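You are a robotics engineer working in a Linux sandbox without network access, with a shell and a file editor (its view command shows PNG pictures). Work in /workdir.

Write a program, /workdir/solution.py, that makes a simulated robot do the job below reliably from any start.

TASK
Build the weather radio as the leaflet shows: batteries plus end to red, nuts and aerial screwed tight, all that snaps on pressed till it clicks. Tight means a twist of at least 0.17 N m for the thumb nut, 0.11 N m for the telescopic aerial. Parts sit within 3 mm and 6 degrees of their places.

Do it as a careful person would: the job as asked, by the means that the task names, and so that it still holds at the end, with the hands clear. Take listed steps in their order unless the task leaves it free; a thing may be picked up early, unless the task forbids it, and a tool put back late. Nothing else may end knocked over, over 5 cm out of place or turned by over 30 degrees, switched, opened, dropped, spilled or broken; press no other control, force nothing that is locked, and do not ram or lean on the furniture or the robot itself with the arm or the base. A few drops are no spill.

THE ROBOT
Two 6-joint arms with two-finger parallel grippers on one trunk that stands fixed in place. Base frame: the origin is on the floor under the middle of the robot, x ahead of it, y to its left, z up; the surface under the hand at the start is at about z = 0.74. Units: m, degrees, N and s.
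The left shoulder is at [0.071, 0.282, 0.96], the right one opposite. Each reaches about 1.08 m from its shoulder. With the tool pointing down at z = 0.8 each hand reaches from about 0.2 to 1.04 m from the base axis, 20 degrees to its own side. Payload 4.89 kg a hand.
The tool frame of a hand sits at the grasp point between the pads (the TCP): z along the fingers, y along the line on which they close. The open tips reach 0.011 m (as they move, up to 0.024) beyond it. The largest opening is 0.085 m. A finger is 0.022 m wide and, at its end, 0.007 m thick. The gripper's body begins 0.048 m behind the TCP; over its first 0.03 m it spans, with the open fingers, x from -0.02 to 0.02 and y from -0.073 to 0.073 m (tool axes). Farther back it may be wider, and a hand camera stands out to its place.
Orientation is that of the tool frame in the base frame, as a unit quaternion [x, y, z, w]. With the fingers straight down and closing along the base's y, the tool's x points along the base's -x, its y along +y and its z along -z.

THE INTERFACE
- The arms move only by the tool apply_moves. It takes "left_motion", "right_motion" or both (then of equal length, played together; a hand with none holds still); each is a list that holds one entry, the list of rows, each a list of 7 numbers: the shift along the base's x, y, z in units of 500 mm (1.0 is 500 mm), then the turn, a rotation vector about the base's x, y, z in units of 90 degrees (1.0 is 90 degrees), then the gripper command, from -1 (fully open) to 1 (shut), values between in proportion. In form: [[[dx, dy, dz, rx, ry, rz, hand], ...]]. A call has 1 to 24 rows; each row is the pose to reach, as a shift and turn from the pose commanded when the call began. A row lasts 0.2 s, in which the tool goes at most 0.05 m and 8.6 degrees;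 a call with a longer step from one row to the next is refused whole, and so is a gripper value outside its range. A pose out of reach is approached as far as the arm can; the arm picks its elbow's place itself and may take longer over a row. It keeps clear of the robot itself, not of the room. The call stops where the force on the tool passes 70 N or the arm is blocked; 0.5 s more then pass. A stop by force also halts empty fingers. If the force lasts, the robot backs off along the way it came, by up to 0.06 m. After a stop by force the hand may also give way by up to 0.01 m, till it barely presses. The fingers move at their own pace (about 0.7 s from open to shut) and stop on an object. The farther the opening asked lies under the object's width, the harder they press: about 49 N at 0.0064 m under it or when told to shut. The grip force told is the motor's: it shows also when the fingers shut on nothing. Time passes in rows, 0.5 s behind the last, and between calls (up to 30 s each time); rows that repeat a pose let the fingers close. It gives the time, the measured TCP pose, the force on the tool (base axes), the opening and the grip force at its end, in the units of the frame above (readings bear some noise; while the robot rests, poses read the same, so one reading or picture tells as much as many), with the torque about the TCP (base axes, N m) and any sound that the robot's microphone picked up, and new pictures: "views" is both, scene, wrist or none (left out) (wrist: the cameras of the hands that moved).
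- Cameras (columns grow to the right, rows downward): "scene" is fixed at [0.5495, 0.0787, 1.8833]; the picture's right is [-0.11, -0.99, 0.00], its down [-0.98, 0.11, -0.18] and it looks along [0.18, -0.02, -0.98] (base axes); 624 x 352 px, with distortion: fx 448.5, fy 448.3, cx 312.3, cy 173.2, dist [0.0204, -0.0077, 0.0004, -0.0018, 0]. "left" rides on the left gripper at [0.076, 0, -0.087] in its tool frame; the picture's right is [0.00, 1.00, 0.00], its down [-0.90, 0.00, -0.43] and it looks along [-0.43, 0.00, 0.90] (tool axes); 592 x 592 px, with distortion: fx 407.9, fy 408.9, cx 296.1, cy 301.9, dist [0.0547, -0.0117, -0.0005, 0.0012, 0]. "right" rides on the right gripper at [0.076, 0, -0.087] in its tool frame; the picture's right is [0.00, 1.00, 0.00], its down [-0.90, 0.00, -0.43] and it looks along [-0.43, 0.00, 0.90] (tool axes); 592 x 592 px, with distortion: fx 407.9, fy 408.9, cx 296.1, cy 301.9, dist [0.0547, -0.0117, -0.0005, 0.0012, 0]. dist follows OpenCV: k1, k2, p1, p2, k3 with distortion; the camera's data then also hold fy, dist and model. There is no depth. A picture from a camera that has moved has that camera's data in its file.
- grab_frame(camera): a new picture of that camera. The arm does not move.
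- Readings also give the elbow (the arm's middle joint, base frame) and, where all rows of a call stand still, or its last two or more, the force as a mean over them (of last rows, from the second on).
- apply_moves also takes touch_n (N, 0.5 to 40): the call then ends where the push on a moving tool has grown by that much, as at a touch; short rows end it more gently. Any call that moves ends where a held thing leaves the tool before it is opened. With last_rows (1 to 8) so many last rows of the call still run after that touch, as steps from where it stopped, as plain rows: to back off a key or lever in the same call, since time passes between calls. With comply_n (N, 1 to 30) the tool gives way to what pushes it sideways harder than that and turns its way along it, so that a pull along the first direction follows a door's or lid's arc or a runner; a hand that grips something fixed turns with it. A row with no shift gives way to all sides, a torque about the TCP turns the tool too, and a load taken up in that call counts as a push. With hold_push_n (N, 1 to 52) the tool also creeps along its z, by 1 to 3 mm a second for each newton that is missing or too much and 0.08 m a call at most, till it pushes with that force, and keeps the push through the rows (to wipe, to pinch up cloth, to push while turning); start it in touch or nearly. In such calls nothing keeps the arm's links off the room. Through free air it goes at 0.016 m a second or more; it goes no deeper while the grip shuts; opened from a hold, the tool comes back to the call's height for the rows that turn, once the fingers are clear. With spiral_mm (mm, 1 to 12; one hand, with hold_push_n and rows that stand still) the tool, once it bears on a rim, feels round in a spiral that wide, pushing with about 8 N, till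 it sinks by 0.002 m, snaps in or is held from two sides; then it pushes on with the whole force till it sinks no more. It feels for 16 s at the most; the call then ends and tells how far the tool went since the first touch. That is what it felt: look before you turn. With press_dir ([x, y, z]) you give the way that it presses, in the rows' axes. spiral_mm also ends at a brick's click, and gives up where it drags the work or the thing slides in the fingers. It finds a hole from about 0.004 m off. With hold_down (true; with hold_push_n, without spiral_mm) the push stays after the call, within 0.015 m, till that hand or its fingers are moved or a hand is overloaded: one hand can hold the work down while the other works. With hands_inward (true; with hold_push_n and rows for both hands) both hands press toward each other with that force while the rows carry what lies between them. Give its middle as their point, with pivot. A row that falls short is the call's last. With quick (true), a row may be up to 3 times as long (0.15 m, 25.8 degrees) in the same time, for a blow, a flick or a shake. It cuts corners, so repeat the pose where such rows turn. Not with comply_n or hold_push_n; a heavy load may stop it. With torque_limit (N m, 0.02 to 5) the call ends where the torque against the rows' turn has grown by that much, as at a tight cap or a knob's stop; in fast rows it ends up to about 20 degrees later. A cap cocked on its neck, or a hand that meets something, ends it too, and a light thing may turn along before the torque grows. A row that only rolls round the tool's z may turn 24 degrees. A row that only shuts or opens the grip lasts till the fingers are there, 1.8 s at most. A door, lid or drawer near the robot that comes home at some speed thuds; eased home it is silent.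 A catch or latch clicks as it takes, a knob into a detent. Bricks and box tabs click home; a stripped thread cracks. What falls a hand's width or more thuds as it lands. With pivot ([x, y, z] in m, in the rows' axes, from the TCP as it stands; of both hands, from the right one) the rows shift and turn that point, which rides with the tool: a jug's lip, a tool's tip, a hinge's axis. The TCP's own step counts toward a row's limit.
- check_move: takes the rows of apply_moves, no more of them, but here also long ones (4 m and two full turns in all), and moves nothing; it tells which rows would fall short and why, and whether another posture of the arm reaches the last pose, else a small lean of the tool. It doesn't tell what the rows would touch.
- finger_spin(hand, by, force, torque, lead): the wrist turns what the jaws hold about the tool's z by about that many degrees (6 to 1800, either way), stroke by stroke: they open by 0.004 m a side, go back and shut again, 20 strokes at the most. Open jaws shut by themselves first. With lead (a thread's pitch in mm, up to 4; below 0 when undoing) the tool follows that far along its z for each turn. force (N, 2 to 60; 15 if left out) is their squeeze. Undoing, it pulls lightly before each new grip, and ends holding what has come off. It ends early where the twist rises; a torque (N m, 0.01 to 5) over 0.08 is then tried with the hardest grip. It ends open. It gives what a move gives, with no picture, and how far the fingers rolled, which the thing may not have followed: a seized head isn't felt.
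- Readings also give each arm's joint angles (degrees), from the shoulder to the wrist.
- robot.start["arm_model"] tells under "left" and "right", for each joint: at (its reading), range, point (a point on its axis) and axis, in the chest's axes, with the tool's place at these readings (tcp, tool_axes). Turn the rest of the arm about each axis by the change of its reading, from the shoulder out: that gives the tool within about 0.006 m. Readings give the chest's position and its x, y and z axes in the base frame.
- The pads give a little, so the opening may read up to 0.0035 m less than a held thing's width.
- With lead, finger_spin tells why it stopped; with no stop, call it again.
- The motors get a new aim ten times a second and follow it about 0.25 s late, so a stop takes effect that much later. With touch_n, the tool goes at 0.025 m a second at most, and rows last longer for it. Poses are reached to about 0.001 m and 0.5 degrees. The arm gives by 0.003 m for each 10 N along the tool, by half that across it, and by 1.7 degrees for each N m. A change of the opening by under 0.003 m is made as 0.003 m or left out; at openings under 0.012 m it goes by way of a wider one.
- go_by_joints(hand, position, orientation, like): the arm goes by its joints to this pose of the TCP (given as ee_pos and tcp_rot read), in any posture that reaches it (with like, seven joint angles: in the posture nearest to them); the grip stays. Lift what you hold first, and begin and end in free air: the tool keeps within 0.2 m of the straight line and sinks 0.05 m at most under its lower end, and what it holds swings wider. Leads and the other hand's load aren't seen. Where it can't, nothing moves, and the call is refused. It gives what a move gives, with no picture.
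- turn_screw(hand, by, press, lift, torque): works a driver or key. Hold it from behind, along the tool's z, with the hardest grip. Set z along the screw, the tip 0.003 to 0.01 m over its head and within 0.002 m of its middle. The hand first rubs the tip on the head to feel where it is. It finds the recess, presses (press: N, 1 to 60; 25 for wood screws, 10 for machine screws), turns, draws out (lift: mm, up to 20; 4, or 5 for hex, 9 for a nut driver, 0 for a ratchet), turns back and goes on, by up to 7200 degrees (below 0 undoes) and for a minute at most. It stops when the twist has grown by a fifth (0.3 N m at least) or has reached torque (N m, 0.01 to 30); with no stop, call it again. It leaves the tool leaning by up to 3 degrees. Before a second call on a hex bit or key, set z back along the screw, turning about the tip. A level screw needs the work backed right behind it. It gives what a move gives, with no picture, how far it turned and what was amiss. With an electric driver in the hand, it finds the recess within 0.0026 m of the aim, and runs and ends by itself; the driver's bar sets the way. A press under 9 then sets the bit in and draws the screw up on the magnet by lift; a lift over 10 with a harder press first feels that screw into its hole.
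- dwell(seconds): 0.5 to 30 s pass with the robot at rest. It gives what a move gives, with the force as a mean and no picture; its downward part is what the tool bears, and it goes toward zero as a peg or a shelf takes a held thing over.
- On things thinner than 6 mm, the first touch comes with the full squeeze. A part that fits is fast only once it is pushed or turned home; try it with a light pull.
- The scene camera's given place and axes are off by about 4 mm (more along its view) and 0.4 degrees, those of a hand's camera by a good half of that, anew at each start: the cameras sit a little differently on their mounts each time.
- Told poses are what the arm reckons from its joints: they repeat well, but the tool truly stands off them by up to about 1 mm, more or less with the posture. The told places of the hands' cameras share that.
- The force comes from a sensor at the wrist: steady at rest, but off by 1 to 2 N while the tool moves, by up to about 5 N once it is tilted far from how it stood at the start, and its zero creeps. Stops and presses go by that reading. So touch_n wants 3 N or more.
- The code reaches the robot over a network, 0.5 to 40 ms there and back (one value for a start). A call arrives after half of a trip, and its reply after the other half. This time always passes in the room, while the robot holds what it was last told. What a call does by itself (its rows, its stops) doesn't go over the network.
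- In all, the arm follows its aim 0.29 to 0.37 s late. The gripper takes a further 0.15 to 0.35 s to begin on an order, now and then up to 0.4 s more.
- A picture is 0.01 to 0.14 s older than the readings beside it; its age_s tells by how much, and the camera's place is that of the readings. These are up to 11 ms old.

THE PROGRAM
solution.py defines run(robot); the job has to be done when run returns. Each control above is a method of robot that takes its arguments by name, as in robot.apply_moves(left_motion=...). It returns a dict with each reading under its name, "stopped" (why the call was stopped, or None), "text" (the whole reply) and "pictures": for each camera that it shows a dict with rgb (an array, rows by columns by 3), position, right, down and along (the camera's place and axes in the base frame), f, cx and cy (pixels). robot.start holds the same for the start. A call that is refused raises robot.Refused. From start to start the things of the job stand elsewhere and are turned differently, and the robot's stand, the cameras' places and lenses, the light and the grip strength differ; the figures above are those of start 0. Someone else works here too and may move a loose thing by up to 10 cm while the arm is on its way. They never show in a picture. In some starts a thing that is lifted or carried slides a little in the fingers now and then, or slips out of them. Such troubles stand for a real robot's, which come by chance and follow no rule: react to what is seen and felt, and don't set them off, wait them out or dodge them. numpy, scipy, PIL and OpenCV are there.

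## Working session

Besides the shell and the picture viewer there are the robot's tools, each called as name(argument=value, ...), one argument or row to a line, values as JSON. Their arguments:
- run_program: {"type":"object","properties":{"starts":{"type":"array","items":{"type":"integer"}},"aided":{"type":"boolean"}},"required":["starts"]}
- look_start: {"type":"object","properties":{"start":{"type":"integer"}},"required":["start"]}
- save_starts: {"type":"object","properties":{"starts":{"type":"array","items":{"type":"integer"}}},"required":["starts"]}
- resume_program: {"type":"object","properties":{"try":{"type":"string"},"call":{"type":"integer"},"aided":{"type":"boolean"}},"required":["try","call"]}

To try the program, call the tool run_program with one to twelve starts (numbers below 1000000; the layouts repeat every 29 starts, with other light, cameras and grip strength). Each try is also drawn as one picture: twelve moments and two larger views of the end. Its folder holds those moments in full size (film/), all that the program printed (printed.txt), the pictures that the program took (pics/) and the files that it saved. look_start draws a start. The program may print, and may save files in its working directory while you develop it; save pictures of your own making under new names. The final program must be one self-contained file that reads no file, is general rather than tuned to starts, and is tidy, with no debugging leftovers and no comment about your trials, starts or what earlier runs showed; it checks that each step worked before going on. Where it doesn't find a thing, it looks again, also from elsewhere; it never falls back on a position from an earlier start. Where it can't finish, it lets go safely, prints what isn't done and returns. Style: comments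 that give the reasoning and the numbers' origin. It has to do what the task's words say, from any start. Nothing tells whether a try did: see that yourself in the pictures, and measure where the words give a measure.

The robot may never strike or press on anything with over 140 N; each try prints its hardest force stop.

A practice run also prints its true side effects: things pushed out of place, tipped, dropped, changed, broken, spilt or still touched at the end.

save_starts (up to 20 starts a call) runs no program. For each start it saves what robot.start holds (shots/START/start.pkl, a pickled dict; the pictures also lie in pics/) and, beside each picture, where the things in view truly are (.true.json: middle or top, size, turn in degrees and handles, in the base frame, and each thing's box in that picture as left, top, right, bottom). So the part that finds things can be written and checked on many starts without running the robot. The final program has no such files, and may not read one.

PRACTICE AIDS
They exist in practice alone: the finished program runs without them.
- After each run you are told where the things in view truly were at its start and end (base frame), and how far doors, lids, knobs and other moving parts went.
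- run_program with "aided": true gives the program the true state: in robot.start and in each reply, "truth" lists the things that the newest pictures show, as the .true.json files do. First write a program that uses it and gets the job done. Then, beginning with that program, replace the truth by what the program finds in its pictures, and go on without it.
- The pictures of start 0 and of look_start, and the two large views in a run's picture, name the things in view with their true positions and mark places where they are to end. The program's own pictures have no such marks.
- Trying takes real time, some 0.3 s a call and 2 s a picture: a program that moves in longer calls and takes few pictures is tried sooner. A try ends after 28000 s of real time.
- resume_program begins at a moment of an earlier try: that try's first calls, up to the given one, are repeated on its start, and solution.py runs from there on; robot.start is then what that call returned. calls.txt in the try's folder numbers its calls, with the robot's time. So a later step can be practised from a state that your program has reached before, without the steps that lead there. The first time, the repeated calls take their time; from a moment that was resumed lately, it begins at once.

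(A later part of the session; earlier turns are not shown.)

```bash
cd /workdir; cat src/d_parts.py src/e_arm.py
```

```text
# ---------------------------------------------------------------------------------------------
# The kit, as measured on close-up pictures. The chassis' x points to its battery bay.
# ---------------------------------------------------------------------------------------------

NUT_STUDS, AERIAL_STUD, LAMP = [(-122, -11), (45, -13)], (-122, 62), (45, -58)
SHAFTS, DYNAMO_AT, CELL_ROWS = [(-95, -46), (-52, -46), (-2, -46)], (20, 36), (-43.2, 0, 43.2)

CHASSIS = Shape(
    box(0, 0, 0, 2, 200, 100, 'black'), box(0, 0, 2, 6, 279, 159, 'orange'), box(64, 0, 6, 41.3, 4, 154, 'orange'),
    *[box(0, s * 78.5, 2, 41.3, 280, 3, 'orange') for s in (-1, 1)],
    *[box(s * 138.5, 0, 2, 41.3, 3, 160, 'orange') for s in (-1, 1)],
    disc(-90, 25, 6, 20, 20, 'black', 16), disc(*LAMP, 6, 42, 9, 'black', 5),
    *[disc(*at, 6, 42, 7, 'black') for at in NUT_STUDS + [AERIAL_STUD]],
    *[disc(*at, 42, 57, 3, 'steel') for at in NUT_STUDS + [AERIAL_STUD]],
    *[disc(x, -46, 6, 18, 8, 'black') for x in (-74, -28)], *[disc(x, -46, 18, 27, 2, 'steel') for x in (-74, -28)],
    *[box(x, -46, 6, 18, 6, 36, 'black') for x in (-106, 10)],
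    *[box(20, 36 + s * 22.75, 6, 12, 49, 3.5, 'black') for s in (-1, 1)],
    *[box(20 + s * 22.75, 36, 6, 12, 3.5, 49, 'black') for s in (-1, 1)],
    *[box(-34.3, y, 6, 21.5, 17, 6, 'black') for y in (8, 60)],
    *[box(-34.3 + s * 7.1, y, 21.5, 30, 2.5, 6, 'black') for y in (8, 60) for s in (-1, 1)],
    *[box(-34.3, y, 6, 29, 9.5, 2.5, 'black') for y in (-1.5, 69.7)],
    *[solid for y in CELL_ROWS for solid in (
        box(102, y, 6, 13.7, 40, 32, 'black'), box(130, y, 6, 34.4, 4, 17.5, 'red'),
        box(73.7, y, 6, 34.4, 4, 17.5, 'black'),
        *[box(102 + a * 17, y + b * 15, 13.7, 25.5, 5.5, 2.5, 'black') for a in (-1, 1) for b in (-1, 1)])],
    spacing=2)
PANEL = Shape(
    box(-38.5, 0, 0, 4, 203, 160, 'cream'), box(-38, 22, 17.5, 28, 11.7, 76.5, 'black'),
    *[box(-38, y, 4, 17.5, 10.3, 9.5, 'black') for y in (-11.5, 55.5)],
    disc(*LAMP, 4, 9.5, 11.5, 'black', 8.5), disc(*LAMP, 4, 4.1, 8.5, 'hole'),
    *[disc(*at, 4, 4.1, 3.4, 'hole') for at in NUT_STUDS], disc(*AERIAL_STUD, 4, 4.1, 4.3, 'hole'),
    *[disc(*at, 4, 4.1, 5.1, 'hole') for at in SHAFTS + [DYNAMO_AT]],
    disc(-90, 25, 4, 4.1, 26, 'hole'), spacing=2)
BOARD = Shape(
    box(0, 0, 0, 4, 128, 42, 'green'), box(46, 0, 4, 21, 28, 28, 'steel'), box(-25, -14.5, 4, 6, 18, 7, 'black'),
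    *[box(x, 0, 4, 21, 18, 18, 'steel') for x in (-47, -4)], *[disc(x, 0, 21, 41, 2.8, 'brass') for x in (-47, -4, 46)],
    *[disc(x, y, 4, 13.7, 3.3, colour)
      for x, y, colour in ((-30, 14, 'blue'), (-20, 14, 'blue'), (25, 14, 'copper'), (16, -14, 'black'))])
SPEAKER = Shape(disc(0, 0, 0, 15, 15, 'black'), disc(0, 0, 15, 22, 19, 'steel'), disc(0, 0, 22, 32.6, 27, 'steel'),
                disc(0, 0, 32.6, 32.8, 24.3, 'black'))
DYNAMO = Shape(box(0, 0, 0, 19.5, 39.8, 39.8, 'blue'), disc(0, 0, 19.5, 30.5, 17, 'steel'), disc(0, 0, 30.5, 53, 2.8, 'steel'))
ROD = Shape(disc(0, 0, -32.8, 32.8, 5, 'black'), disc(0, 0, -15.3, 15.3, 7.7, 'copper'))
BATTERY = Shape(disc(0, 0, -25, -24, 12.5, 'chrome'), disc(0, 0, -24, 11.6, 12.8, 'purple'),
                disc(0, 0, 11.6, 22.2, 12.8, 'white'), disc(0, 0, 22.2, 22.6, 10, 'chrome'),
                disc(0, 0, 22.6, 25, 2.8, 'chrome'))
LID = Shape(box(0, 0, 5, 9, 75, 160, 'orange'), box(0, 0, 9, 24, 10, 50, 'orange'),
            *[box(s * 33, 0, 0, 5, 3, 150, 'orange') for s in (-1, 1)])
NUT = Shape(disc(0, 0, 0, 9, 11.5, 'brass'), disc(0, 0, 9, 15.7, 12.4, 'brass'))
SMALL_KNOB = Shape(disc(0, 0, 0, 9, 10.4, 'black'), disc(0, 0, 9, 16.8, 10.9, 'black'))
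TUNING_KNOB = Shape(disc(0, 0, 0, 9, 16.1, 'teal'), disc(0, 0, 9, 16.8, 16.9, 'teal'))
CRANK = Shape(disc(0, 0, 0, 15.7, 10.9, 'black'), disc(0, 0, 15.7, 17, 9.6, 'black'),
              box(17.7, 0, 0, 5.5, 29.5, 11.5, 'black'), disc(27.5, 0, 5.5, 26.4, 5.8, 'yellow'))
BULB = Shape(disc(0, 0, 0, 11.6, 4.6, 'chrome'), disc(0, 0, 11.6, 29.3, 6.8, 'glass'),
             disc(0, 0, 29.3, 31, 5.2, 'glass'), disc(0, 0, 31, 32.7, 3.4, 'glass'), spacing=1)
CAP = Shape(disc(0, 0, 0, 22.5, 14.8, 'red'), disc(0, 0, 22.5, 26, 11, 'red'))
AERIAL = Shape(disc(0, 0, 0, 30, 8.8, 'black'), disc(0, 0, 30, 112, 3.5, 'top'), disc(0, 0, 112, 126.5, 2.6, 'top'),
               disc(0, 0, 126.5, 133.5, 4.3, 'steel'))

STAND = Shape(box(0, 0, 0, 8, 150, 50, 'wood'), disc(19, 0, 8, 20, 9, 'wood', 5.5), disc(19, 0, 8, 8.1, 5.5, 'hole'),
              *[box(x, 0, 8, 24, 6, 20, 'wood') for x in (-65, -13)], spacing=2)
TRAY = Shape(box(0, 0, 0, 4, 152, 75, 'grey'),
             *[box(s * x, 0, 4, 8, 3, 40, 'grey') for x in (10, 41.5, 61.5) for s in (-1, 1)], spacing=2)

# ---------------------------------------------------------------------------------------------
# The arms
# ---------------------------------------------------------------------------------------------

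# Link lengths and offsets, read off robot.start["arm_model"].
UPPER_ARM, FOREARM, WRIST_ASIDE, WRIST_AHEAD, WRIST_TO_TCP = 0.425, 0.392, 0.134, 0.1, 0.242
FULL_OPENING = 0.085
FINGERS_DOWN = spin(Y, 180)
HOVER, LOOK = 0.045, 0.08                     # a part waits so high over its seat; a hand looks from so far back


def tool_turn(heading=0.0, lean=0.0, roll=0.0):
    """Fingers down, swung by lean towards the heading, and rolled about their own axis (degrees)."""
    return spin(Z, heading) @ spin(Y, -lean) @ FINGERS_DOWN @ spin(Z, roll)


def tip_reach(opening):
    """How far the tips lie beyond the TCP: they swing on 57 mm links, from 11 mm open to 24 mm shut."""
    return np.sqrt(0.0572 ** 2 - (opening / 2 - 0.0049) ** 2) - 0.0325


@functools.lru_cache(maxsize=256)
def hand_spheres(opening):
    """The hand as rows (x, y, z, radius) in the tool frame, from its pictures by the other hand."""
    y, tip = opening / 2 / MM, tip_reach(opening) / MM
    finger = [(x, y + 3.5, tip - up, 3.5) for x in (-7.5, -2.5, 2.5, 7.5) for up in np.arange(3.5, 38, 5)]
    finger += [(x, y + 7, tip - up, 6) for x in (-2.5, 2.5) for up in (11, 17, 23, 29, 35)]
    finger += [(x, y + out, tip - up, 10) for x in (-6, 6) for out, up in ((9, 47), (24, 52))]
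    finger += [(x, (y + 24) * (1 - s) + (52 + y / 3) * s, (tip - 52) * (1 - s) - (70 + y / 3) * s, 13)
               for x in (-8, 8) for s in (0.33, 0.66, 1)]
    body = [(0, side, -70, 22) for side in (-22, 0, 22)] + [(0, 0, -up, 43) for up in (125, 165, 205)]
    body += [(80, 0, -103, 26), (52, 0, -118, 12), (-42, 0, -97, 22), (-42, 0, -114, 22)]    # camera, plug
    return np.array(finger + [(x, -y, z, r) for x, y, z, r in finger] + body) * MM


def finger_shape(opening):
    """What of its own hand a camera sees, in the tool frame."""
    y, tip = opening / 2 / MM, tip_reach(opening) / MM
    return Shape(box(0, 0, -100, -49, 32, 80, 'black'), *[solid for s in (-1, 1) for solid in (
        box(0, s * (y + 3.5), tip - 38, tip, 22, 7, 'black'),
        box(0, s * (y + 7), tip - 40, tip - 5, 15, 12, 'black'),
        box(0, s * (y + 16), tip - 58, tip - 37, 30, 34, 'black'),
        box(0, s * (y / 2 + 34), -90, tip - 50, 40, 56, 'black'))], spacing=200)


class Mishap(Exception):
    """A step didn't go as planned; look again and try anew."""


class Arm:
    def __init__(self, robot, side, sounds):
        self.robot, self.side, self.sounds, self.out = robot, side, sounds, 1 if side == 'left' else -1
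        self.base = np.add(robot.start['chest position'], robot.start['arm_model'][side]['point'][0])
        self.mount_error = np.eye(4)
        self.top_colour = None
        self.asked = FULL_OPENING
        self.load = self.hold = self.in_hand = None             # what it holds, how it took that, its pose in the tool frame
        self.first_sight = None                                 # how the load looked before it could slide
        self.home = pose((0.45, 0.45 * self.out, 1.05)) @ FINGERS_DOWN         # in front of the top, out of the way
        self.read(robot.start)

    def call(self, control, **arguments):
        try:
            reply = getattr(self.robot, control)(**arguments)
        except self.robot.Refused as refusal:
            raise Mishap(f'the robot refused a move ({refusal})') from None
        self.read(reply)
        return reply

    def read(self, reply):
        side = self.side
        self.T = pose(reply[side + '_ee_pos'], Rotation.from_quat(reply[side + '_tcp_rot']).as_matrix())
        self.force, self.opening = np.array(reply[side + '_force']), reply[side + '_grip_width']
        self.stopped, self.pictures = reply['stopped'] or '', reply.get('pictures')
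        self.sounds += [word for line in reply['text'].splitlines() if line.startswith('heard')
                        for word in re.findall('snap|pop', line)]
        if load := self.load:
            load.T = self.T @ self.in_hand
            if 'left the tool' in self.stopped or self.opening < self.hold.grip.width / 2:
                self.load, load.lost, load.fallen = None, True, True
                raise Mishap(f'the {load.kind.name} slipped out of the fingers')

    def solve(self, T):
        """Joint angles (rad) for tool poses with the elbow up, and the reach to spare (< 0: can't)."""
        x, y, z = T[..., :3, 0], T[..., :3, 1], T[..., :3, 2]
        wrist = T[..., :3, 3] - WRIST_TO_TCP * z - self.base
        heading = np.arctan2(wrist[..., 1], wrist[..., 0]) + self.out * np.arcsin(
            np.minimum(WRIST_ASIDE / np.hypot(wrist[..., 0], wrist[..., 1]), 1))
        ahead = np.stack([np.cos(heading), np.sin(heading), 0 * heading], -1)
        hinge = np.cross(Z, ahead)
        link = unit(np.cross(z, hinge))
        u, v = ((wrist - WRIST_AHEAD * link) * ahead).sum(-1), (wrist - WRIST_AHEAD * link)[..., 2]
        elbow = np.arccos(np.clip((u * u + v * v - UPPER_ARM ** 2 - FOREARM ** 2) / (2 * UPPER_ARM * FOREARM), -1, 1))
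        shoulder = np.arctan2(u, v) - np.arctan2(FOREARM * np.sin(elbow), UPPER_ARM + FOREARM * np.cos(elbow))
        pitch = np.arctan2(link[..., 2], (link * ahead).sum(-1))
        aside = np.arcsin(np.clip((z * hinge).sum(-1), -1, 1))
        roll = np.arctan2(-(y * link).sum(-1), -(x * link).sum(-1))
        # The roll joint ends at 175 degrees, and the wrist is singular when the tool points along the hinges.
        allowed = (np.abs(roll) < np.radians(170)) & (np.abs(aside) < np.radians(65)) & (np.abs(pitch) < 1.6)
        spare = np.where(allowed, UPPER_ARM + FOREARM - np.hypot(u, v), -1.0)
        return np.stack([heading, shoulder, elbow, pitch, aside, roll], -1), spare

    def reaches(self, T, spare=0.003):
        return self.solve(T)[1] > spare

    def posture(self, joints):
        """The tool's pose at these joint angles, and the forearm and wrist as spheres."""
        heading, shoulder, elbow, pitch, aside, roll = joints
        ahead = np.array([np.cos(heading), np.sin(heading), 0])
        hinge = np.array([-ahead[1], ahead[0], 0])
        along = np.sin(shoulder + elbow) * ahead + np.cos(shoulder + elbow) * Z
        end = self.base + UPPER_ARM * (np.sin(shoulder) * ahead + np.cos(shoulder) * Z) + FOREARM * along
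        bend = end - self.out * WRIST_ASIDE * hinge
        link, down = np.cos(pitch) * ahead + np.sin(pitch) * Z, np.sin(pitch) * ahead - np.cos(pitch) * Z
        z = np.sin(aside) * hinge + np.cos(aside) * down
        across = np.cos(aside) * hinge - np.sin(aside) * down
        x, y = -np.cos(roll) * link - np.sin(roll) * across, np.cos(roll) * across - np.sin(roll) * link
        wrist = bend + WRIST_AHEAD * link
        centres = [end - s * along for s in (0, 0.08, 0.16, 0.24)] + [(end + bend) / 2, bend, bend - 0.03 * link, wrist]
        return pose(wrist + WRIST_TO_TCP * z, np.c_[x, y, z]), np.c_[centres, np.full(len(centres), 0.062)]

    def spheres(self, T, opening):
        hand = hand_spheres(opening)
        return np.r_[np.c_[carry(T, hand[:, :3]), hand[:, 3]], self.posture(self.solve(T)[0])[1]]

    def sweep(self, A, B):
        """Tool poses on the straight way in joint space from A to B, within the limits of a row."""
        a, b = self.solve(A)[0], self.solve(B)[0]
        rows = max(1, int(np.abs(b - a).max() / 0.3))
        while True:
            way = [self.posture(a + (b - a) * s)[0] for s in np.linspace(0, 1, rows + 1)]
            over = max(max(np.linalg.norm(Q[:3, 3] - P[:3, 3]) / 0.045, np.linalg.norm(turn_between(P, Q)) / 8)
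                       for P, Q in zip(way, way[1:]))
            if over <= 1:
                return way[1:-1] + [B]
            rows = int(rows * over) + 1

    @staticmethod
    def line(A, B, step=0.04):
        """Tool poses on the straight line from A to B."""
        shift, turn = B[:3, 3] - A[:3, 3], turn_between(A, B)
        rows = int(max(np.linalg.norm(shift) / step, np.linalg.norm(turn) / 8)) + 1
        return [twisted(A, np.r_[shift, np.radians(turn)] * k / rows, A[:3, 3]) for k in range(1, rows + 1)]

    def follow(self, way, **options):
        """Runs through the poses, 24 rows a call; True unless it was stopped."""
        grip = float(np.clip(1 - 2 * self.asked / FULL_OPENING, -1, 1))
        for first in range(0, len(way), 24):
            rows = [[*map(float, (T[:3, 3] - self.T[:3, 3]) / 0.5), *map(float, turn_between(self.T, T) / 90), grip]
                    for T in way[first:first + 24]]
            self.call('apply_moves', **{self.side + '_motion': [rows]}, **options)
            if self.stopped:
                return False
        return True

    def move(self, T, step=0.04, **options):
        return self.follow(self.line(self.T, T, step), **options)

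    def set_fingers(self, opening):
        self.asked = min(opening, FULL_OPENING)
        self.follow([self.T])

    def push(self, force, **options):
        """Bears straight down with a force for a good second."""
        self.follow([self.T] * 6, hold_push_n=force, press_dir=[0, 0, -1], **options)

    def ease(self, rest):
        """Takes back a push that has been added to the force at rest; the arm gives some 2200 N/m."""
        for _ in range(4):
            if self.force[2] - rest[2] < 2:
                break
            self.move(raised(self.T, (self.force[2] - rest[2]) / 2200))

    def let_go(self, opening):
        self.load = None
        self.set_fingers(opening)
        self.move(backed(self.T, LOOK), 0.016)

    def feel(self, T):
        """Goes slowly towards a pose till something is touched; True if it was."""
        return not self.move(T, 0.003, touch_n=4)

    def twirl(self, degrees, torque):
        """Screws what is between the fingers onto its stud, of 1 mm pitch. Returns how far the fingers rolled."""
        reply = self.call('finger_spin', hand=self.side, by=degrees, force=15, torque=torque, lead=1.0)
        self.asked = self.opening
        return abs(reply['fingers rolled'])
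```

```bash
cd /workdir; cat src/j_eyes.py; cat dev/N.sh dev/S.sh dev/L.sh dev/a4.py
```

```text
# ---------------------------------------------------------------------------------------------
# Getting about and looking
# ---------------------------------------------------------------------------------------------

EYE = np.array([0.076, 0, -0.087])            # the hand camera's place in the tool frame
GAZE = spin(Y, -13.5)[:3, 2]                  # and the middle of what it sees beside the fingers
PRESENT = 0.35                                # close up, a thing in its place shows more of its edges than this
CERTAIN = 0.5                                 # and a look-alike less than this
DRIFT = [0.003, 0.003, 1e-4, 1e-4, 1e-4, 0.02]            # leeway of the radio from one step to the next
GRIPPED = [0.0015, 0.001, 3e-4, 1e-3, 1e-3, 1e-3]         # and, along the tool's axes, of a load that has not been lifted
SLIDES = [(7, 0, 0), (-7, 0, 0), (0, 7, 0), (0, 0, 15), (0, 0, -15)]      # where else to seek a load: mm, mm, degrees

# Points on the top for each arm to look at; together the views cover all that the arms can reach.
SURVEY = {'left': [(0.7, 0.36), (0.98, 0.36), (0.98, 0.1), (0.7, 0.1)],
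          'right': [(0.7, -0.4), (0.9, -0.64), (0.98, -0.4), (0.98, -0.14), (0.7, -0.14)]}


def gap(A, B, shape):
    """How far a shape's corners lie apart at two poses, at most."""
    return np.linalg.norm(carry(A, shape.corners) - carry(B, shape.corners), axis=2).max()


class Looker:
    """Keeps the bench up to date with what the hand cameras see."""

    def __init__(self, robot):
        self.bench, self.sounds = Bench(), []
        self.arms = [Arm(robot, side, self.sounds) for side in ('left', 'right')]
        self.searches = 0
        self.radio_in_doubt = False

    @property
    def chassis(self):
        return self.bench.one('chassis')

    def go(self, arm, goal):
        ways = route(self.bench, arm, goal)
        if ways is None:
            raise Mishap(f'the {arm.side} hand has no free way')
        if not all(arm.follow(way) for way in ways) or np.linalg.norm((arm.T - goal)[:3, 3]) > 0.01:
            raise Mishap(f'the {arm.side} hand was held up on its way')

    def park(self, arm):
        if np.linalg.norm((arm.T - arm.home)[:3, 3]) > 0.01:
            self.go(arm, arm.home)

    def travel(self, arm, goal):
        """Only one arm is over the top at a time, so they can't meet or hide things from each other."""
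        self.park(self.arms[arm is self.arms[0]])
        self.go(arm, goal)

    def look(self, arm):
        arm.follow([arm.T], views='wrist')                # the still row lets the arm come to rest
        return View(arm.pictures[arm.side], arm, self.bench)

    def viewpoint(self, arm, target, distance, lean, roll):
        """A free pose to see a point from, as near to the wish as the arm's reach allows; None if there is none."""
        heading = np.degrees(np.arctan2(*(target - arm.base)[1::-1]))
        for farther, steeper in itertools.product((0, 0.05, 0.1, 0.15), range(lean, 50, 5)):
            turn = tool_turn(heading, steeper, roll * arm.out)
            T = pose(target - carry(turn, EYE + (distance + farther) * GAZE)) @ turn
            if arm.reaches(T) and self.bench.room(arm.spheres(T, FULL_OPENING)).min() > 0.015:
                return T
        return None

    def look_at(self, arm, target, distance, lean=0, roll=0):
        """A list of the view of a point, empty if the arm can't get one."""
        arm.asked = FULL_OPENING
        T = self.viewpoint(arm, target, distance, lean, roll)
        if T is None or route(self.bench, arm, T) is None:
            return []
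        self.travel(arm, T)
        return [self.look(arm)]

    def look_around(self, at, distance=0.29, rolls=(-80, 80)):
        """Views of a place from several sides, which tell heights. The sides differ from search to search, as a gleam
        can spoil a view."""
        arm, swing = self.arms[int(at[1] < 0)], (0, 40, -40)[self.searches % 3]
        at = np.r_[at[:2], np.clip(at[2], TABLE + 0.01, TABLE + 0.05)]
        return [view for roll in rolls for view in self.look_at(arm, at, distance, 0, roll + swing)]

    def look_closely(self, thing):
        return self.look_around(thing.middle, 0.2, (110, 0, -110))

    def survey(self):
        """Rolled by 150 degrees, the camera stands out beyond the hand, and its arm casts no shadow on what it sees."""
        views = []
        for arm in self.arms:
            own = [view for at in SURVEY[arm.side] for view in self.look_at(arm, np.r_[at, TABLE], 0.38, 15, 150)]
            arm.top_colour = np.median([view.patches[0][1] for view in own], 0)
            views += own
        return views

    def discover(self, kind, views, low, high, rests, fallen=False, least=SURE):
        """Takes in the likeliest thing of a kind between two corners, if it is likely enough."""
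        bench, heights = self.bench, (0, 0.023, 0.046) if fallen else (0,)    # the chassis' floor and the panel too
        if kind.name == 'aerial' and bench.one('stand') and not fallen:
            heights = (0.008,)
        merit, thing = find(views, bench, kind, low, high, rests, TABLE + np.array(heights), fallen)
        if merit < (0.6 * SURE if kind.name == 'chassis' else least):         # its fine detail is blurred from afar
            return None
        thing.fallen, thing.faint = fallen, merit < 1.5 * SURE
        bench.things.append(thing)
        return thing

    def take_stock(self):
        """Finds the kit, and from three more views of the chassis each, how the cameras sit on the hands."""
        bench = self.bench
        bench.things.clear()
        views = self.survey()
        bench.measure(views)
        for kind in KINDS.values():
            low, high = bench.low - 0.01, bench.high + 0.01
            if kind.name == 'loudspeaker':                # the drawings on the leaflet could pass for small parts
                bench.carve(views)
            if kind.name == 'aerial' and bench.one('stand'):
                low, high = bench.one('stand').middle - 0.1, bench.one('stand').middle + 0.1
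            for _ in range(kind.count):
                thing = self.discover(kind, views, low, high, kind.rests[:1])
                if thing and thing.faint and kind.grips and not self.examine(thing, []) >= PRESENT:
                    bench.things.remove(thing)
            if kind.name == 'chassis':
                chassis = self.chassis or self.search(kind)
                closer = [view for arm in self.arms[::-1] for wish in ((0.27, 15, 90), (0.27, 0, 0), (0.22, 15, -90))
                          for view in self.look_at(arm, chassis.middle, *wish)]
                chassis.T, chassis.seat = calibrate(views + closer, self.arms, chassis.shape, chassis.T), np.eye(4)
        bench.carve(views + closer)

    def candidates(self, kind, last, fallen):
        """What may be a thing of a kind, with the share of its edges seen from close by: where it was last, then at
        whatever wasn't recognised, then everywhere. Near its last place, even faint likenesses are worth that look."""
        everywhere = [np.r_[x, y, TABLE] for y in np.arange(self.bench.high[1] - 0.1, -0.6, -0.2) for x in (0.7, 0.92)]
        if last is not None:
            everywhere.sort(key=lambda at: np.linalg.norm(at - last))
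        for at in [last] * (last is not None) + self.bench.strays() + everywhere:
            views = self.look_around(at)
            if fallen:                                    # it may have struck others
                self.recheck(views)
            for least in [SURE / 2] * 3 if at is last else [SURE]:
                thing = views and self.discover(kind, views, at - 0.16, at + 0.16, kind.rests, fallen, least)
                if not thing:
                    break
                yield thing, self.examine(thing, views)

    def search(self, kind, last=None, fallen=False):
        """Takes in the first candidate that is certain, or else the best one; far from the last place they count less.
        Meanwhile those examined stay on the bench, so that each is found only once."""
        self.searches += 1
        known, finds = list(self.bench.things), [(None, PRESENT)]
        try:
            for thing, share in self.candidates(kind, last, fallen):
                finds.append((thing, share - (0 if last is None else 0.2 * np.linalg.norm(thing.middle - last))))
                if finds[-1][1] > CERTAIN:
                    break
        finally:
            self.bench.things = known
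        thing, _ = best_fit(finds)
        if not thing:
            raise Mishap(f'no {kind.name} was found')
        thing.lost = False
        self.bench.add(thing)
        return thing

    def examine(self, thing, views):
        """Tells from close by which way up a thing lies that has just been found, and returns the share of its edges
        that show. Where two rests look alike, the usual one is the likelier."""
        bench, kind = self.bench, thing.kind
        if kind.name == 'chassis':
            return 1.0
        views = views + self.look_closely(thing)
        bench.things.remove(thing)
        starts = [(thing.T, 0.93)] + [(pose(thing.middle) @ spin(Z, heading) @ rest, 1 if rest is kind.rests[0] else 0.93)
                                      for rest in kind.rests for heading in kind.headings(rest, 30)]
        T, share = best_fit((T, odds * share) for start, odds in starts for T, share in [settle(views, bench, kind, start)])
        thing.T, share = best_fit([(T, share)] + [settle(views, bench, kind, T @ twin) for twin in kind.twins])
        if bench.uneven(thing):
            T, tipped = fit_tipped(views, bench, thing)
            thing.T, share = best_fit([(thing.T, share), (T, 0.85 * tipped)])
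        bench.things.append(thing)
        return share

    def recheck(self, views):
        """Fits the loose parts that the views show, and notes those that are gone."""
        for thing in self.bench.movable():
            if all(view.shows(view.project(thing.middle)) for view in views):
                thing.lost = self.refit(thing, views) < PRESENT

    def seek_lost(self):
        """Lost things are sought at once, as they may lie in the way. A search can show that others are gone too."""
        for _ in range(5):
            for thing in [thing for thing in self.bench.things if thing.lost][:1]:
                self.bench.things.remove(thing)
                try:
                    self.search(thing.kind, thing.middle, thing.fallen)
                except Mishap:
                    self.bench.things.append(thing)
                    raise

    def loose(self, kind):
        return [thing for thing in self.bench.things if thing.kind is kind and thing.seat is None] or [self.search(kind)]

    def refit(self, thing, views, leeway=FLAT):
        """Fits a thing to views, and returns the share of its edges that they show. If that is small, the fit starts
        anew from all round."""
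        others = neighbours(self.bench.bodies(thing), thing.shape, thing.T)
        starts = [thing.T] + [thing.T @ twin for twin in thing.kind.twins if thing.seat is None]
        T, share = best_fit(fit(views, thing.shape, T, leeway, others) for T in starts)
        if share < 1.3 * PRESENT:
            starts = [spin(Z, heading) @ mm(6, 0, 0) @ spin(Z, -heading) @ thing.T for heading in range(0, 360, 60)]
            T, share = best_fit([(T, 1.1 * share)] + [fit(views, thing.shape, T, leeway, others) for T in starts])
        if share >= PRESENT:                              # a round part's turn about its axis doesn't show, and stays
            thing.T = T @ spin(Z, -turn_between(thing.T, T) @ T[:3, 2] * (len(thing.kind.symmetries) >= ROUND))
        return share

    def confirm(self, thing, views):
        """Makes sure from close views that a thing lies as planned, and that the last of them still shows it."""
        before, others = thing.T, neighbours(self.bench.bodies(thing), thing.shape, thing.T)
        share = self.refit(thing, views, ASKEW / 3 if thing.seat is None and self.bench.uneven(thing) else FLAT)
        gone = share < PRESENT or fit(views[-1:], thing.shape, thing.T, FLAT / 10, others, [3])[1] < 0.55 * share
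        if gone or gap(before, thing.T, thing.shape) > 0.008:
            thing.lost = thing.seat is None and (gone or share < 1.6 * PRESENT)       # part of it may fit by chance
            raise Mishap(f'the {thing.kind.name} is not where it was')

    def follow_radio(self, views):
        """Pushes shift the radio by a millimetre or two, so it is fitted anew in each view of it."""
        if self.refit(self.chassis, views, DRIFT) < 0.5 * PRESENT:
            self.radio_in_doubt = True
            raise Mishap('the radio is not where it was')
        self.bench.place_radio(self.chassis.T)

    def relocate_radio(self):
        """Makes sure of the radio's place with empty hands, and seeks it if it has been moved."""
        bench, chassis = self.bench, self.chassis
        if self.refit(chassis, self.look_around(chassis.middle), DRIFT) < PRESENT:
            radio = bench.radio()
            bench.things = [thing for thing in bench.things if thing not in radio]
            try:
                found = self.search(chassis.kind, chassis.middle)
                bench.things.remove(found)
                chassis.T = found.T
            finally:
                bench.things = radio + bench.things
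        bench.place_radio(chassis.T)
        self.radio_in_doubt = False

    def sight_load(self, arm, view, in_hand, leeway, reaches):
        """Fits the load in the tool frame."""
        others = [(finger_shape(arm.opening), arm.T)] + neighbours(self.bench.bodies(arm.load), arm.load.shape, arm.load.T, 0.1)
        T, share = fit([view], arm.load.shape, arm.T @ in_hand, leeway, others, reaches, axes=arm.T[:3, :3])
        return inverse(arm.T) @ T, share

    def note_load(self, arm, view):
        """Notes how a load looks before it is lifted. The jaws have centred it, so if it seems to lie to one side,
        the camera's mount is off by that much, up to 1 mm; half of that is mended each time."""
        seen, share = self.sight_load(arm, view, arm.in_hand, GRIPPED, (6, 4, 3))
        aside = carry(seen - arm.in_hand, arm.load.shape.middle)[1]
        mend = -0.5 * np.clip(aside, -MM, MM) * (share > PRESENT)
        arm.mount_error = arm.mount_error @ pose(mend * X)                    # the picture's right is the tool's y
        arm.first_sight = arm.in_hand, pose(mend * Y) @ seen, share

    def follow_load(self, arm, view):
        """Compares the load's pose in the fingers with that seen before the lift; what the fit errs by drops out.
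        It can slide and swing between the pads, but not move across them, and the swing of a small part hardly shows.
        One view tells distance badly, so a slide counts only if it shows across the picture."""
        nominal, first, first_share = arm.first_sight
        search = [0.002, 0.001, 0.004, 0.02, min(0.15, 2.5 * arm.load.shape.radius), 0.02], (12, 8, 5, 3, 3)
        seen, share = self.sight_load(arm, view, first, *search)
        if share < 0.7 * first_share:
            slides = [mm(x, 0, z) @ spin(Y, swing) @ first for x, z, swing in SLIDES]
            seen, share = best_fit([(seen, 1.15 * share)] + [self.sight_load(arm, view, T, *search) for T in slides])
        edges = Outline(view, arm.load.shape, arm.T @ first).points
        shift = view.project(carry(arm.T @ seen, edges)) - view.project(carry(arm.T @ first, edges))
        slid = share > 0.25 and np.linalg.norm(shift, axis=1).sum() > 2.5 * len(edges)
        arm.in_hand = seen @ inverse(first) @ nominal if slid else nominal
        arm.load.T = arm.T @ arm.in_hand
#!/bin/bash
# N.sh start fromCall toCall : trimmed log without the rechecks of others
f=$(ls -d /workdir/runs/${R:-*}_start$1 | tail -1)/dev.txt
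awk -F'[][]' "\$2>=$2 && \$2<=$3" $f | grep -v "RECOVER\|eased" | sed 's/ TRUE-me/ T/; s/ yaw.*tilt/ t/; s/ z \[0.*//; s/apply_ //; s/-0\.0\b/0/g; s/\([0-9]\)\.0\b/\1/g; s/share //; s/  */ /g; s/ tz [-0-9.]*//' | awk '{k=$0; sub(/^\[[0-9]*\] /,"",k); sub(/cpu.*/,"",k); if(!(k in s))print; s[k]}' | cut -c1-${W:-130}
#!/bin/bash
# S.sh start... : one-line-per-event summary of the latest run of each start
for s in "$@"; do f=$(ls -d /workdir/runs/*_start$s | tail -1)/dev.txt; echo "== $s $(tail -1 $f)"; grep "Trouble\|SABOT\|examined\|Error\|Not done\|SLID" $f | sed 's/ TRUE-me/ T/; s/ yaw.*tilt/ t/; s/ z \[.*//; s/Trouble: the/!/; s/-0\.0\b/0/g; s/\b0\.0\b/0/g; s/  */ /g' | grep -v "on purpose" | cut -c1-${W:-110}; done
#!/bin/bash
# L.sh start from to : trimmed log
f=$(ls -d /workdir/runs/*_start$1 | tail -1)/dev.txt
awk "/STEP $2 /{p=1} /STEP ${3:-99} /{p=0} p" $f | sed 's/ TRUE-me/ T/; s/ yaw.*tilt/ t/; s/ z \[0.*//; s/apply_ //; s/-0\.0\b/0/g; s/\b0\.0\b/0/g; s/the right tool went since the first touch/went/; s/the left tool went since the first touch/went/; s/share //; s/  */ /g' | cut -c1-${W:-170}
import glob,re,sys
kind=sys.argv[1]
for d in sorted(glob.glob(f'/workdir/runs/{sys.argv[2]}_start*')):
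    L=open(d+'/dev.txt').read().splitlines(); cur=None; first=''
    for l in L:
        if l.endswith(' N') and 'stops so far' in l and 'hold_p' not in l: continue
        if m:=re.search(r'sight share (\S+)',l): 
            if cur is None: first=m[1]
            else: cur.append('s'+m[1])
        if m:=re.search(r'insert '+kind+r' . lean (\d+) w (\d+)',l): cur=[f'L{m[1]} w{m[2]} f{first}']; zs=[]
        elif cur is not None:
            if m:=re.search(r'SLID (\[.*?\])',l): cur.append('SLID'+m[1])
            if m:=re.search(r'refit chassis 1 share (\S+)',l): cur.append('c'+m[1])
            if m:=re.search(r"\{(.*)\} at \[\S+ \S+ (\S+)\]",l): zs.append((('T' if 'touch_' in m[1] else 'S' if 'spiral' in m[1] else 'p')+('*' if 'snap' in l else ''),float(m[2])))
            if m:=re.search(r'eased z (\S+)',l): ez=float(m[1])
            if m:=re.search(r'lowered (\w+) \[(\S+) (\S+) (\S+)\]\[',l):
                z0=ez-float(m[4]); print(d[-3:],*cur,*[f'{k}{z-z0:.0f}' for k,z in zs],m[1][0],m[2],m[3]); cur=['  again']; zs=[]
            if 'inspect' in l or 'Trouble' in l: cur=None
```

```bash
cd /workdir/dev; ./L.sh 228 1 2 | tail -20; echo; ./L.sh 228 7 10 | awk '{k=$0; sub(/^\[[0-9]*\] /,"",k); if(!(k in s))print; s[k]}' | head -70; ls ../runs/039_start228
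```

```text
[96] STEP 1 loudspeaker cpu 34 t 197
[96] take loudspeaker r lean 0 w 54 open 76 cost 0 at [0.906 -0.299 0.778]
[99] refit loudspeaker 1 0.64 [0.8 0.2 0][0 0 0] T [0 0 0] t 0
[101] refit loudspeaker 2 0.63 [0.1 -0.1 0][0 0 0] T [0 0 0] t 0
[103] gripped 53.5 F [-0.6 -0.7 0.2]
[104] sight 0.61 [0.2 -0.5 -0.1][0 0 0] T [0 0 1.0] t 0
[105] insert loudspeaker r lean 1 w 54 open 62 cost 0.2 at [0.686 0.113 0.782]
[109] sight 0.83 [-0.4 0.3 -0.4][-0.2 -0.3 0] T [-1.0 0 1.0] t 1
[109] refit chassis 1 0.61 [1.2 1.0 0][0 0 0] 
[112] r {'touch_': 4} at [686.7 114.0 784.4] F [-0.2 -0.5 0.1] tz 0 w 0.0535 | touch
[113] r {'hold_p': 6} at [686.7 114.1 784.3] F [-1.6 -1.3 5.7] tz 0 w 0.0535 | 
[114] r {'hold_p': 8, 'spiral': 3} at [685.1 112.5 784.5] F [-0.2 -0.1 0.6] tz -0.01 w 0.0535 | went: [-0.0016, -0.0015, 0.0001]; stopped in row 6 (right hand): it sank a
[115] r {'hold_p': 6} at [685.4 112.7 784.5] F [-0.9 -0.3 4.0] tz 0 w 0.0535 | 
[116] eased z 784.5 F [0.9 0.2 1.1]
[116] lowered True [-0.9 -1.3 2.3][0.8 -0.8 0.1] F [0.4 -0.1 0.6] []
[119] refit chassis 1 0.68 [-0.8 -0.5 0][0 0 0.1] 
[119] inspect loudspeaker 0.88 [-0.2 -0.1 2.3][0.1 0.9 0] T [0 0 1.0] t 0

[368] STEP 7 panel cpu 64 t 732
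[368] take panel l lean 0 w 12 open 34 cost 0 at [0.917 0.355 0.778]
[370] refit panel 1 0.83 [0.1 -1.4 0][0 0 0.1] T [0 1.0 0] t 0
[372] refit panel 2 0.80 [0.2 0.1 0][0 0 0] T [0 1.0 0] t 0
[374] gripped 11.9 F [-0.6 -0.4 1.0]
[375] sight 0.63 [-0.2 0 0.1][0 0 0] T [0 1.0 0] t 0
[376] insert panel l lean 1 w 12 open 34 cost 0 at [0.737 0.096 0.819]
[379] sight 0.64 [0 -0.5 -0.1][0.5 0.3 -0.1] T [0 1.0 0] t 1
[379] SLID [0 -0.5 -0.1][0.5 0.3 -0.1] T [1.0 1.0 0] t 1
[382] l {'touch_': 4} at [738.1 96.5 821.6] F [-0.2 -1.3 -0.8] tz -0.03 w 0.0119 | touch
[383] l {'hold_p': 6} at [738.4 96.4 820.4] F [-0.3 -0.3 5.1] tz -0.05 w 0.0119 | 
[384] l {'hold_p': 6} at [738.2 96.4 820.3] F [0.2 -0.4 4.5] tz -0.05 w 0.0119 | 
[385] eased z 820.9 F [0.2 -0.3 0.6]
[385] lowered True [0.2 0 1.9][0.1 0 -0.3] F [-0.3 -1.3 -0.2] []
[388] inspect panel 0.80 [-0.3 0.2 1.5][0 1.2 -0.2] T [0 0 1.0] t 0
[388] STEP 8 lid cpu 66 t 762
[388] take lid r lean 15 w 50 open 72 cost 0.3 at [0.942 -0.166 0.775]
[391] refit lid 1 0.86 [0.9 1.2 -0.1][0 0 -0.2] T [0 -1.0 0] t 0
[393] refit lid 2 0.84 [0.2 -0.1 -0.1][0 0 0] T [0 -1.0 0] t 0
[395] gripped 50.2 F [-0.4 -0.2 0.2]
[396] sight 0.91 [-0.2 -0.4 0.4][0 0 0] T [0 0 0] t 0
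[397] insert lid r lean 16 w 50 open 72 cost 0.5 at [0.875 0.1 0.814]
[400] sight 0.95 [0.1 0.1 0][0.3 0.6 0.1] T [0 0 0] t 1
[400] refit chassis 1 0.53 [0 0.5 0][0 0 0] 
[403] r {'touch_': 4} at [874.8 100.9 816.5] F [-1.0 0.1 -0.3] tz 0.03 w 0.0502 | touch
[404] r {'hold_p': 6} at [874.3 100.9 816.2] F [-0.2 0.2 3.9] tz -0.01 w 0.0502 | 
[405] r {'hold_p': 8, 'spiral': 3} at [873.1 102.0 813.4] F [0.7 1.1 0.2] tz -0.01 w 0.0502 | went: [-0.0011, 0.001, -0.0028]; stopped in row 6 (right hand): it sank and 
[406] r {'hold_p': 20} at [873.5 102.3 813.3] F [-3.7 -1.5 18.9] tz 0.04 w 0.0502 | 
[409] eased z 813.5 F [1.1 1.4 0.7]
[409] lowered True [-1.4 1.2 -0.7][0.5 -0.6 1.0] F [0.7 1.1 -0.3] []
[412] refit chassis 1 0.69 [-0.5 1.0 0][0 0 1.2] 
[412] inspect lid 0.99 [-0.9 -1.1 -0.8][0 5.5 -0.4] T [-2.0 -2.0 0] t 4
[412] approach lid l lean 0 w 0 open 0 cost 0 at [0.877 0.104 0.836]
[415] refit chassis 1 0.69 [-0.2 -1.8 0][0 0 0.2] 
[417] l {'touch_': 4} at [877.0 102.0 828.5] F [0.5 -1.0 0.6] tz -0.03 w 0 | touch
[417] top high 0.2 z 828.5
[418] l {'hold_p': 15} at [877.0 102.0 828.4] F [-3.0 0.1 16.3] tz -0.05 w 0 | 
[419] l {'hold_p': 25} at [877.0 102.0 828.4] F [-5.1 0.3 24.7] tz -0.03 w 0 | 
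[420] l {'hold_p': 35} at [877.1 102.0 828.3] F [-7.6 1.7 35.0] tz -0.05 w 0 | 
[421] l {'hold_p': 45} at [877.2 102.0 828.3] F [-10.2 1.9 45.0] tz -0.03 w 0 | 
[424] eased z 828.4 F [0.2 0.2 0]
[425] Trouble: the lid does not click.
[425] RECOVER
[425] STEP 8 lid cpu 67 t 835
[425] take lid l lean 1 w 10 open 32 cost 0 at [0.876 0.103 0.815]
[427] refit lid 1 0.87 [-0.7 -0.8 5.4][3.2 3.6 -1.0] T [0 0 -4.0] t 4
[427] Trouble: the lid is not where it was.
[427] STEP 8 lid cpu 67 t 838
[427] take lid l lean 4 w 10 open 32 cost 0.2 at [0.877 0.101 0.82]
[429] refit lid 1 0.81 [1.4 -0.4 0.9][-7.2 1.0 0.8] T [-1.0 0 -5.0] t 4
[429] STEP 8 lid cpu 68 t 845
[429] take lid l lean 19 w 10 open 32 cost 0.3 at [0.879 0.106 0.823]
[431] refit lid 1 0.92 [-0.8 2.0 -0.2][6.6 1.3 -1.2] T [-1.0 -2.0 -5.0] t 4
[431] STEP 8 lid cpu 68 t 851
[431] take lid l lean 13 w 10 open 32 cost 0.3 at [0.879 0.105 0.823]
[433] refit lid 1 0.76 [0.6 1.1 -0.9][-9.0 -0.9 2.0] T [-1.0 -3.0 -4.0] t 4
[433] STEP 8 lid cpu 68 t 858
[433] take lid l lean 7 w 50 open 72 cost 0.5 at [0.879 0.107 0.816]
[435] refit lid 1 0.95 [-1.7 -4.5 -3.7][8.3 -0.8 -1.2] T [1.0 2.0 -1.0] t 4
[435] STEP 8 lid cpu 69 t 862
[435] take lid l lean 4 w 50 open 72 cost 0.3 at [0.877 0.099 0.813]
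[437] refit lid 1 0.93 [0.1 -0.4 -1.3][0.2 0.3 0] T [0 2.0 1.0] t 4
[439] refit lid 2 0.92 [0.2 0.2 -0.1][-0.4 0.6 -0.1] T [0 2.0 1.0] t 4
[441] gripped 50.5 F [-0.2 1.6 2.9]
[442] sight 0.29 [-0.6 0 0.1][0 0 0] T [0 1.0 1.0] t 4
[443] insert lid l lean 1 w 50 open 72 cost 0.3 at [0.876 0.103 0.812]
[445] sight 0.94 [-0.9 -0.8 -0.2][1.7 0.9 -0.3] T [0 0 0] t 2
[445] SLID [-0.9 -0.8 -0.2][1.7 0.9 -0.3] T [1.0 0 0] t 2
[445] refit chassis 1 0.41 [-0.8 1.4 0][0 0 -1.2] 
[448] l {'touch_': 4} at [875.8 101.8 814.2] F [0.4 -1.2 0.5] tz 0 w 0.0505 | touch
calls.txt
dev.txt
film
film.png
log.pkl
pics
printed.txt
snaps.pkl
solution.py
```

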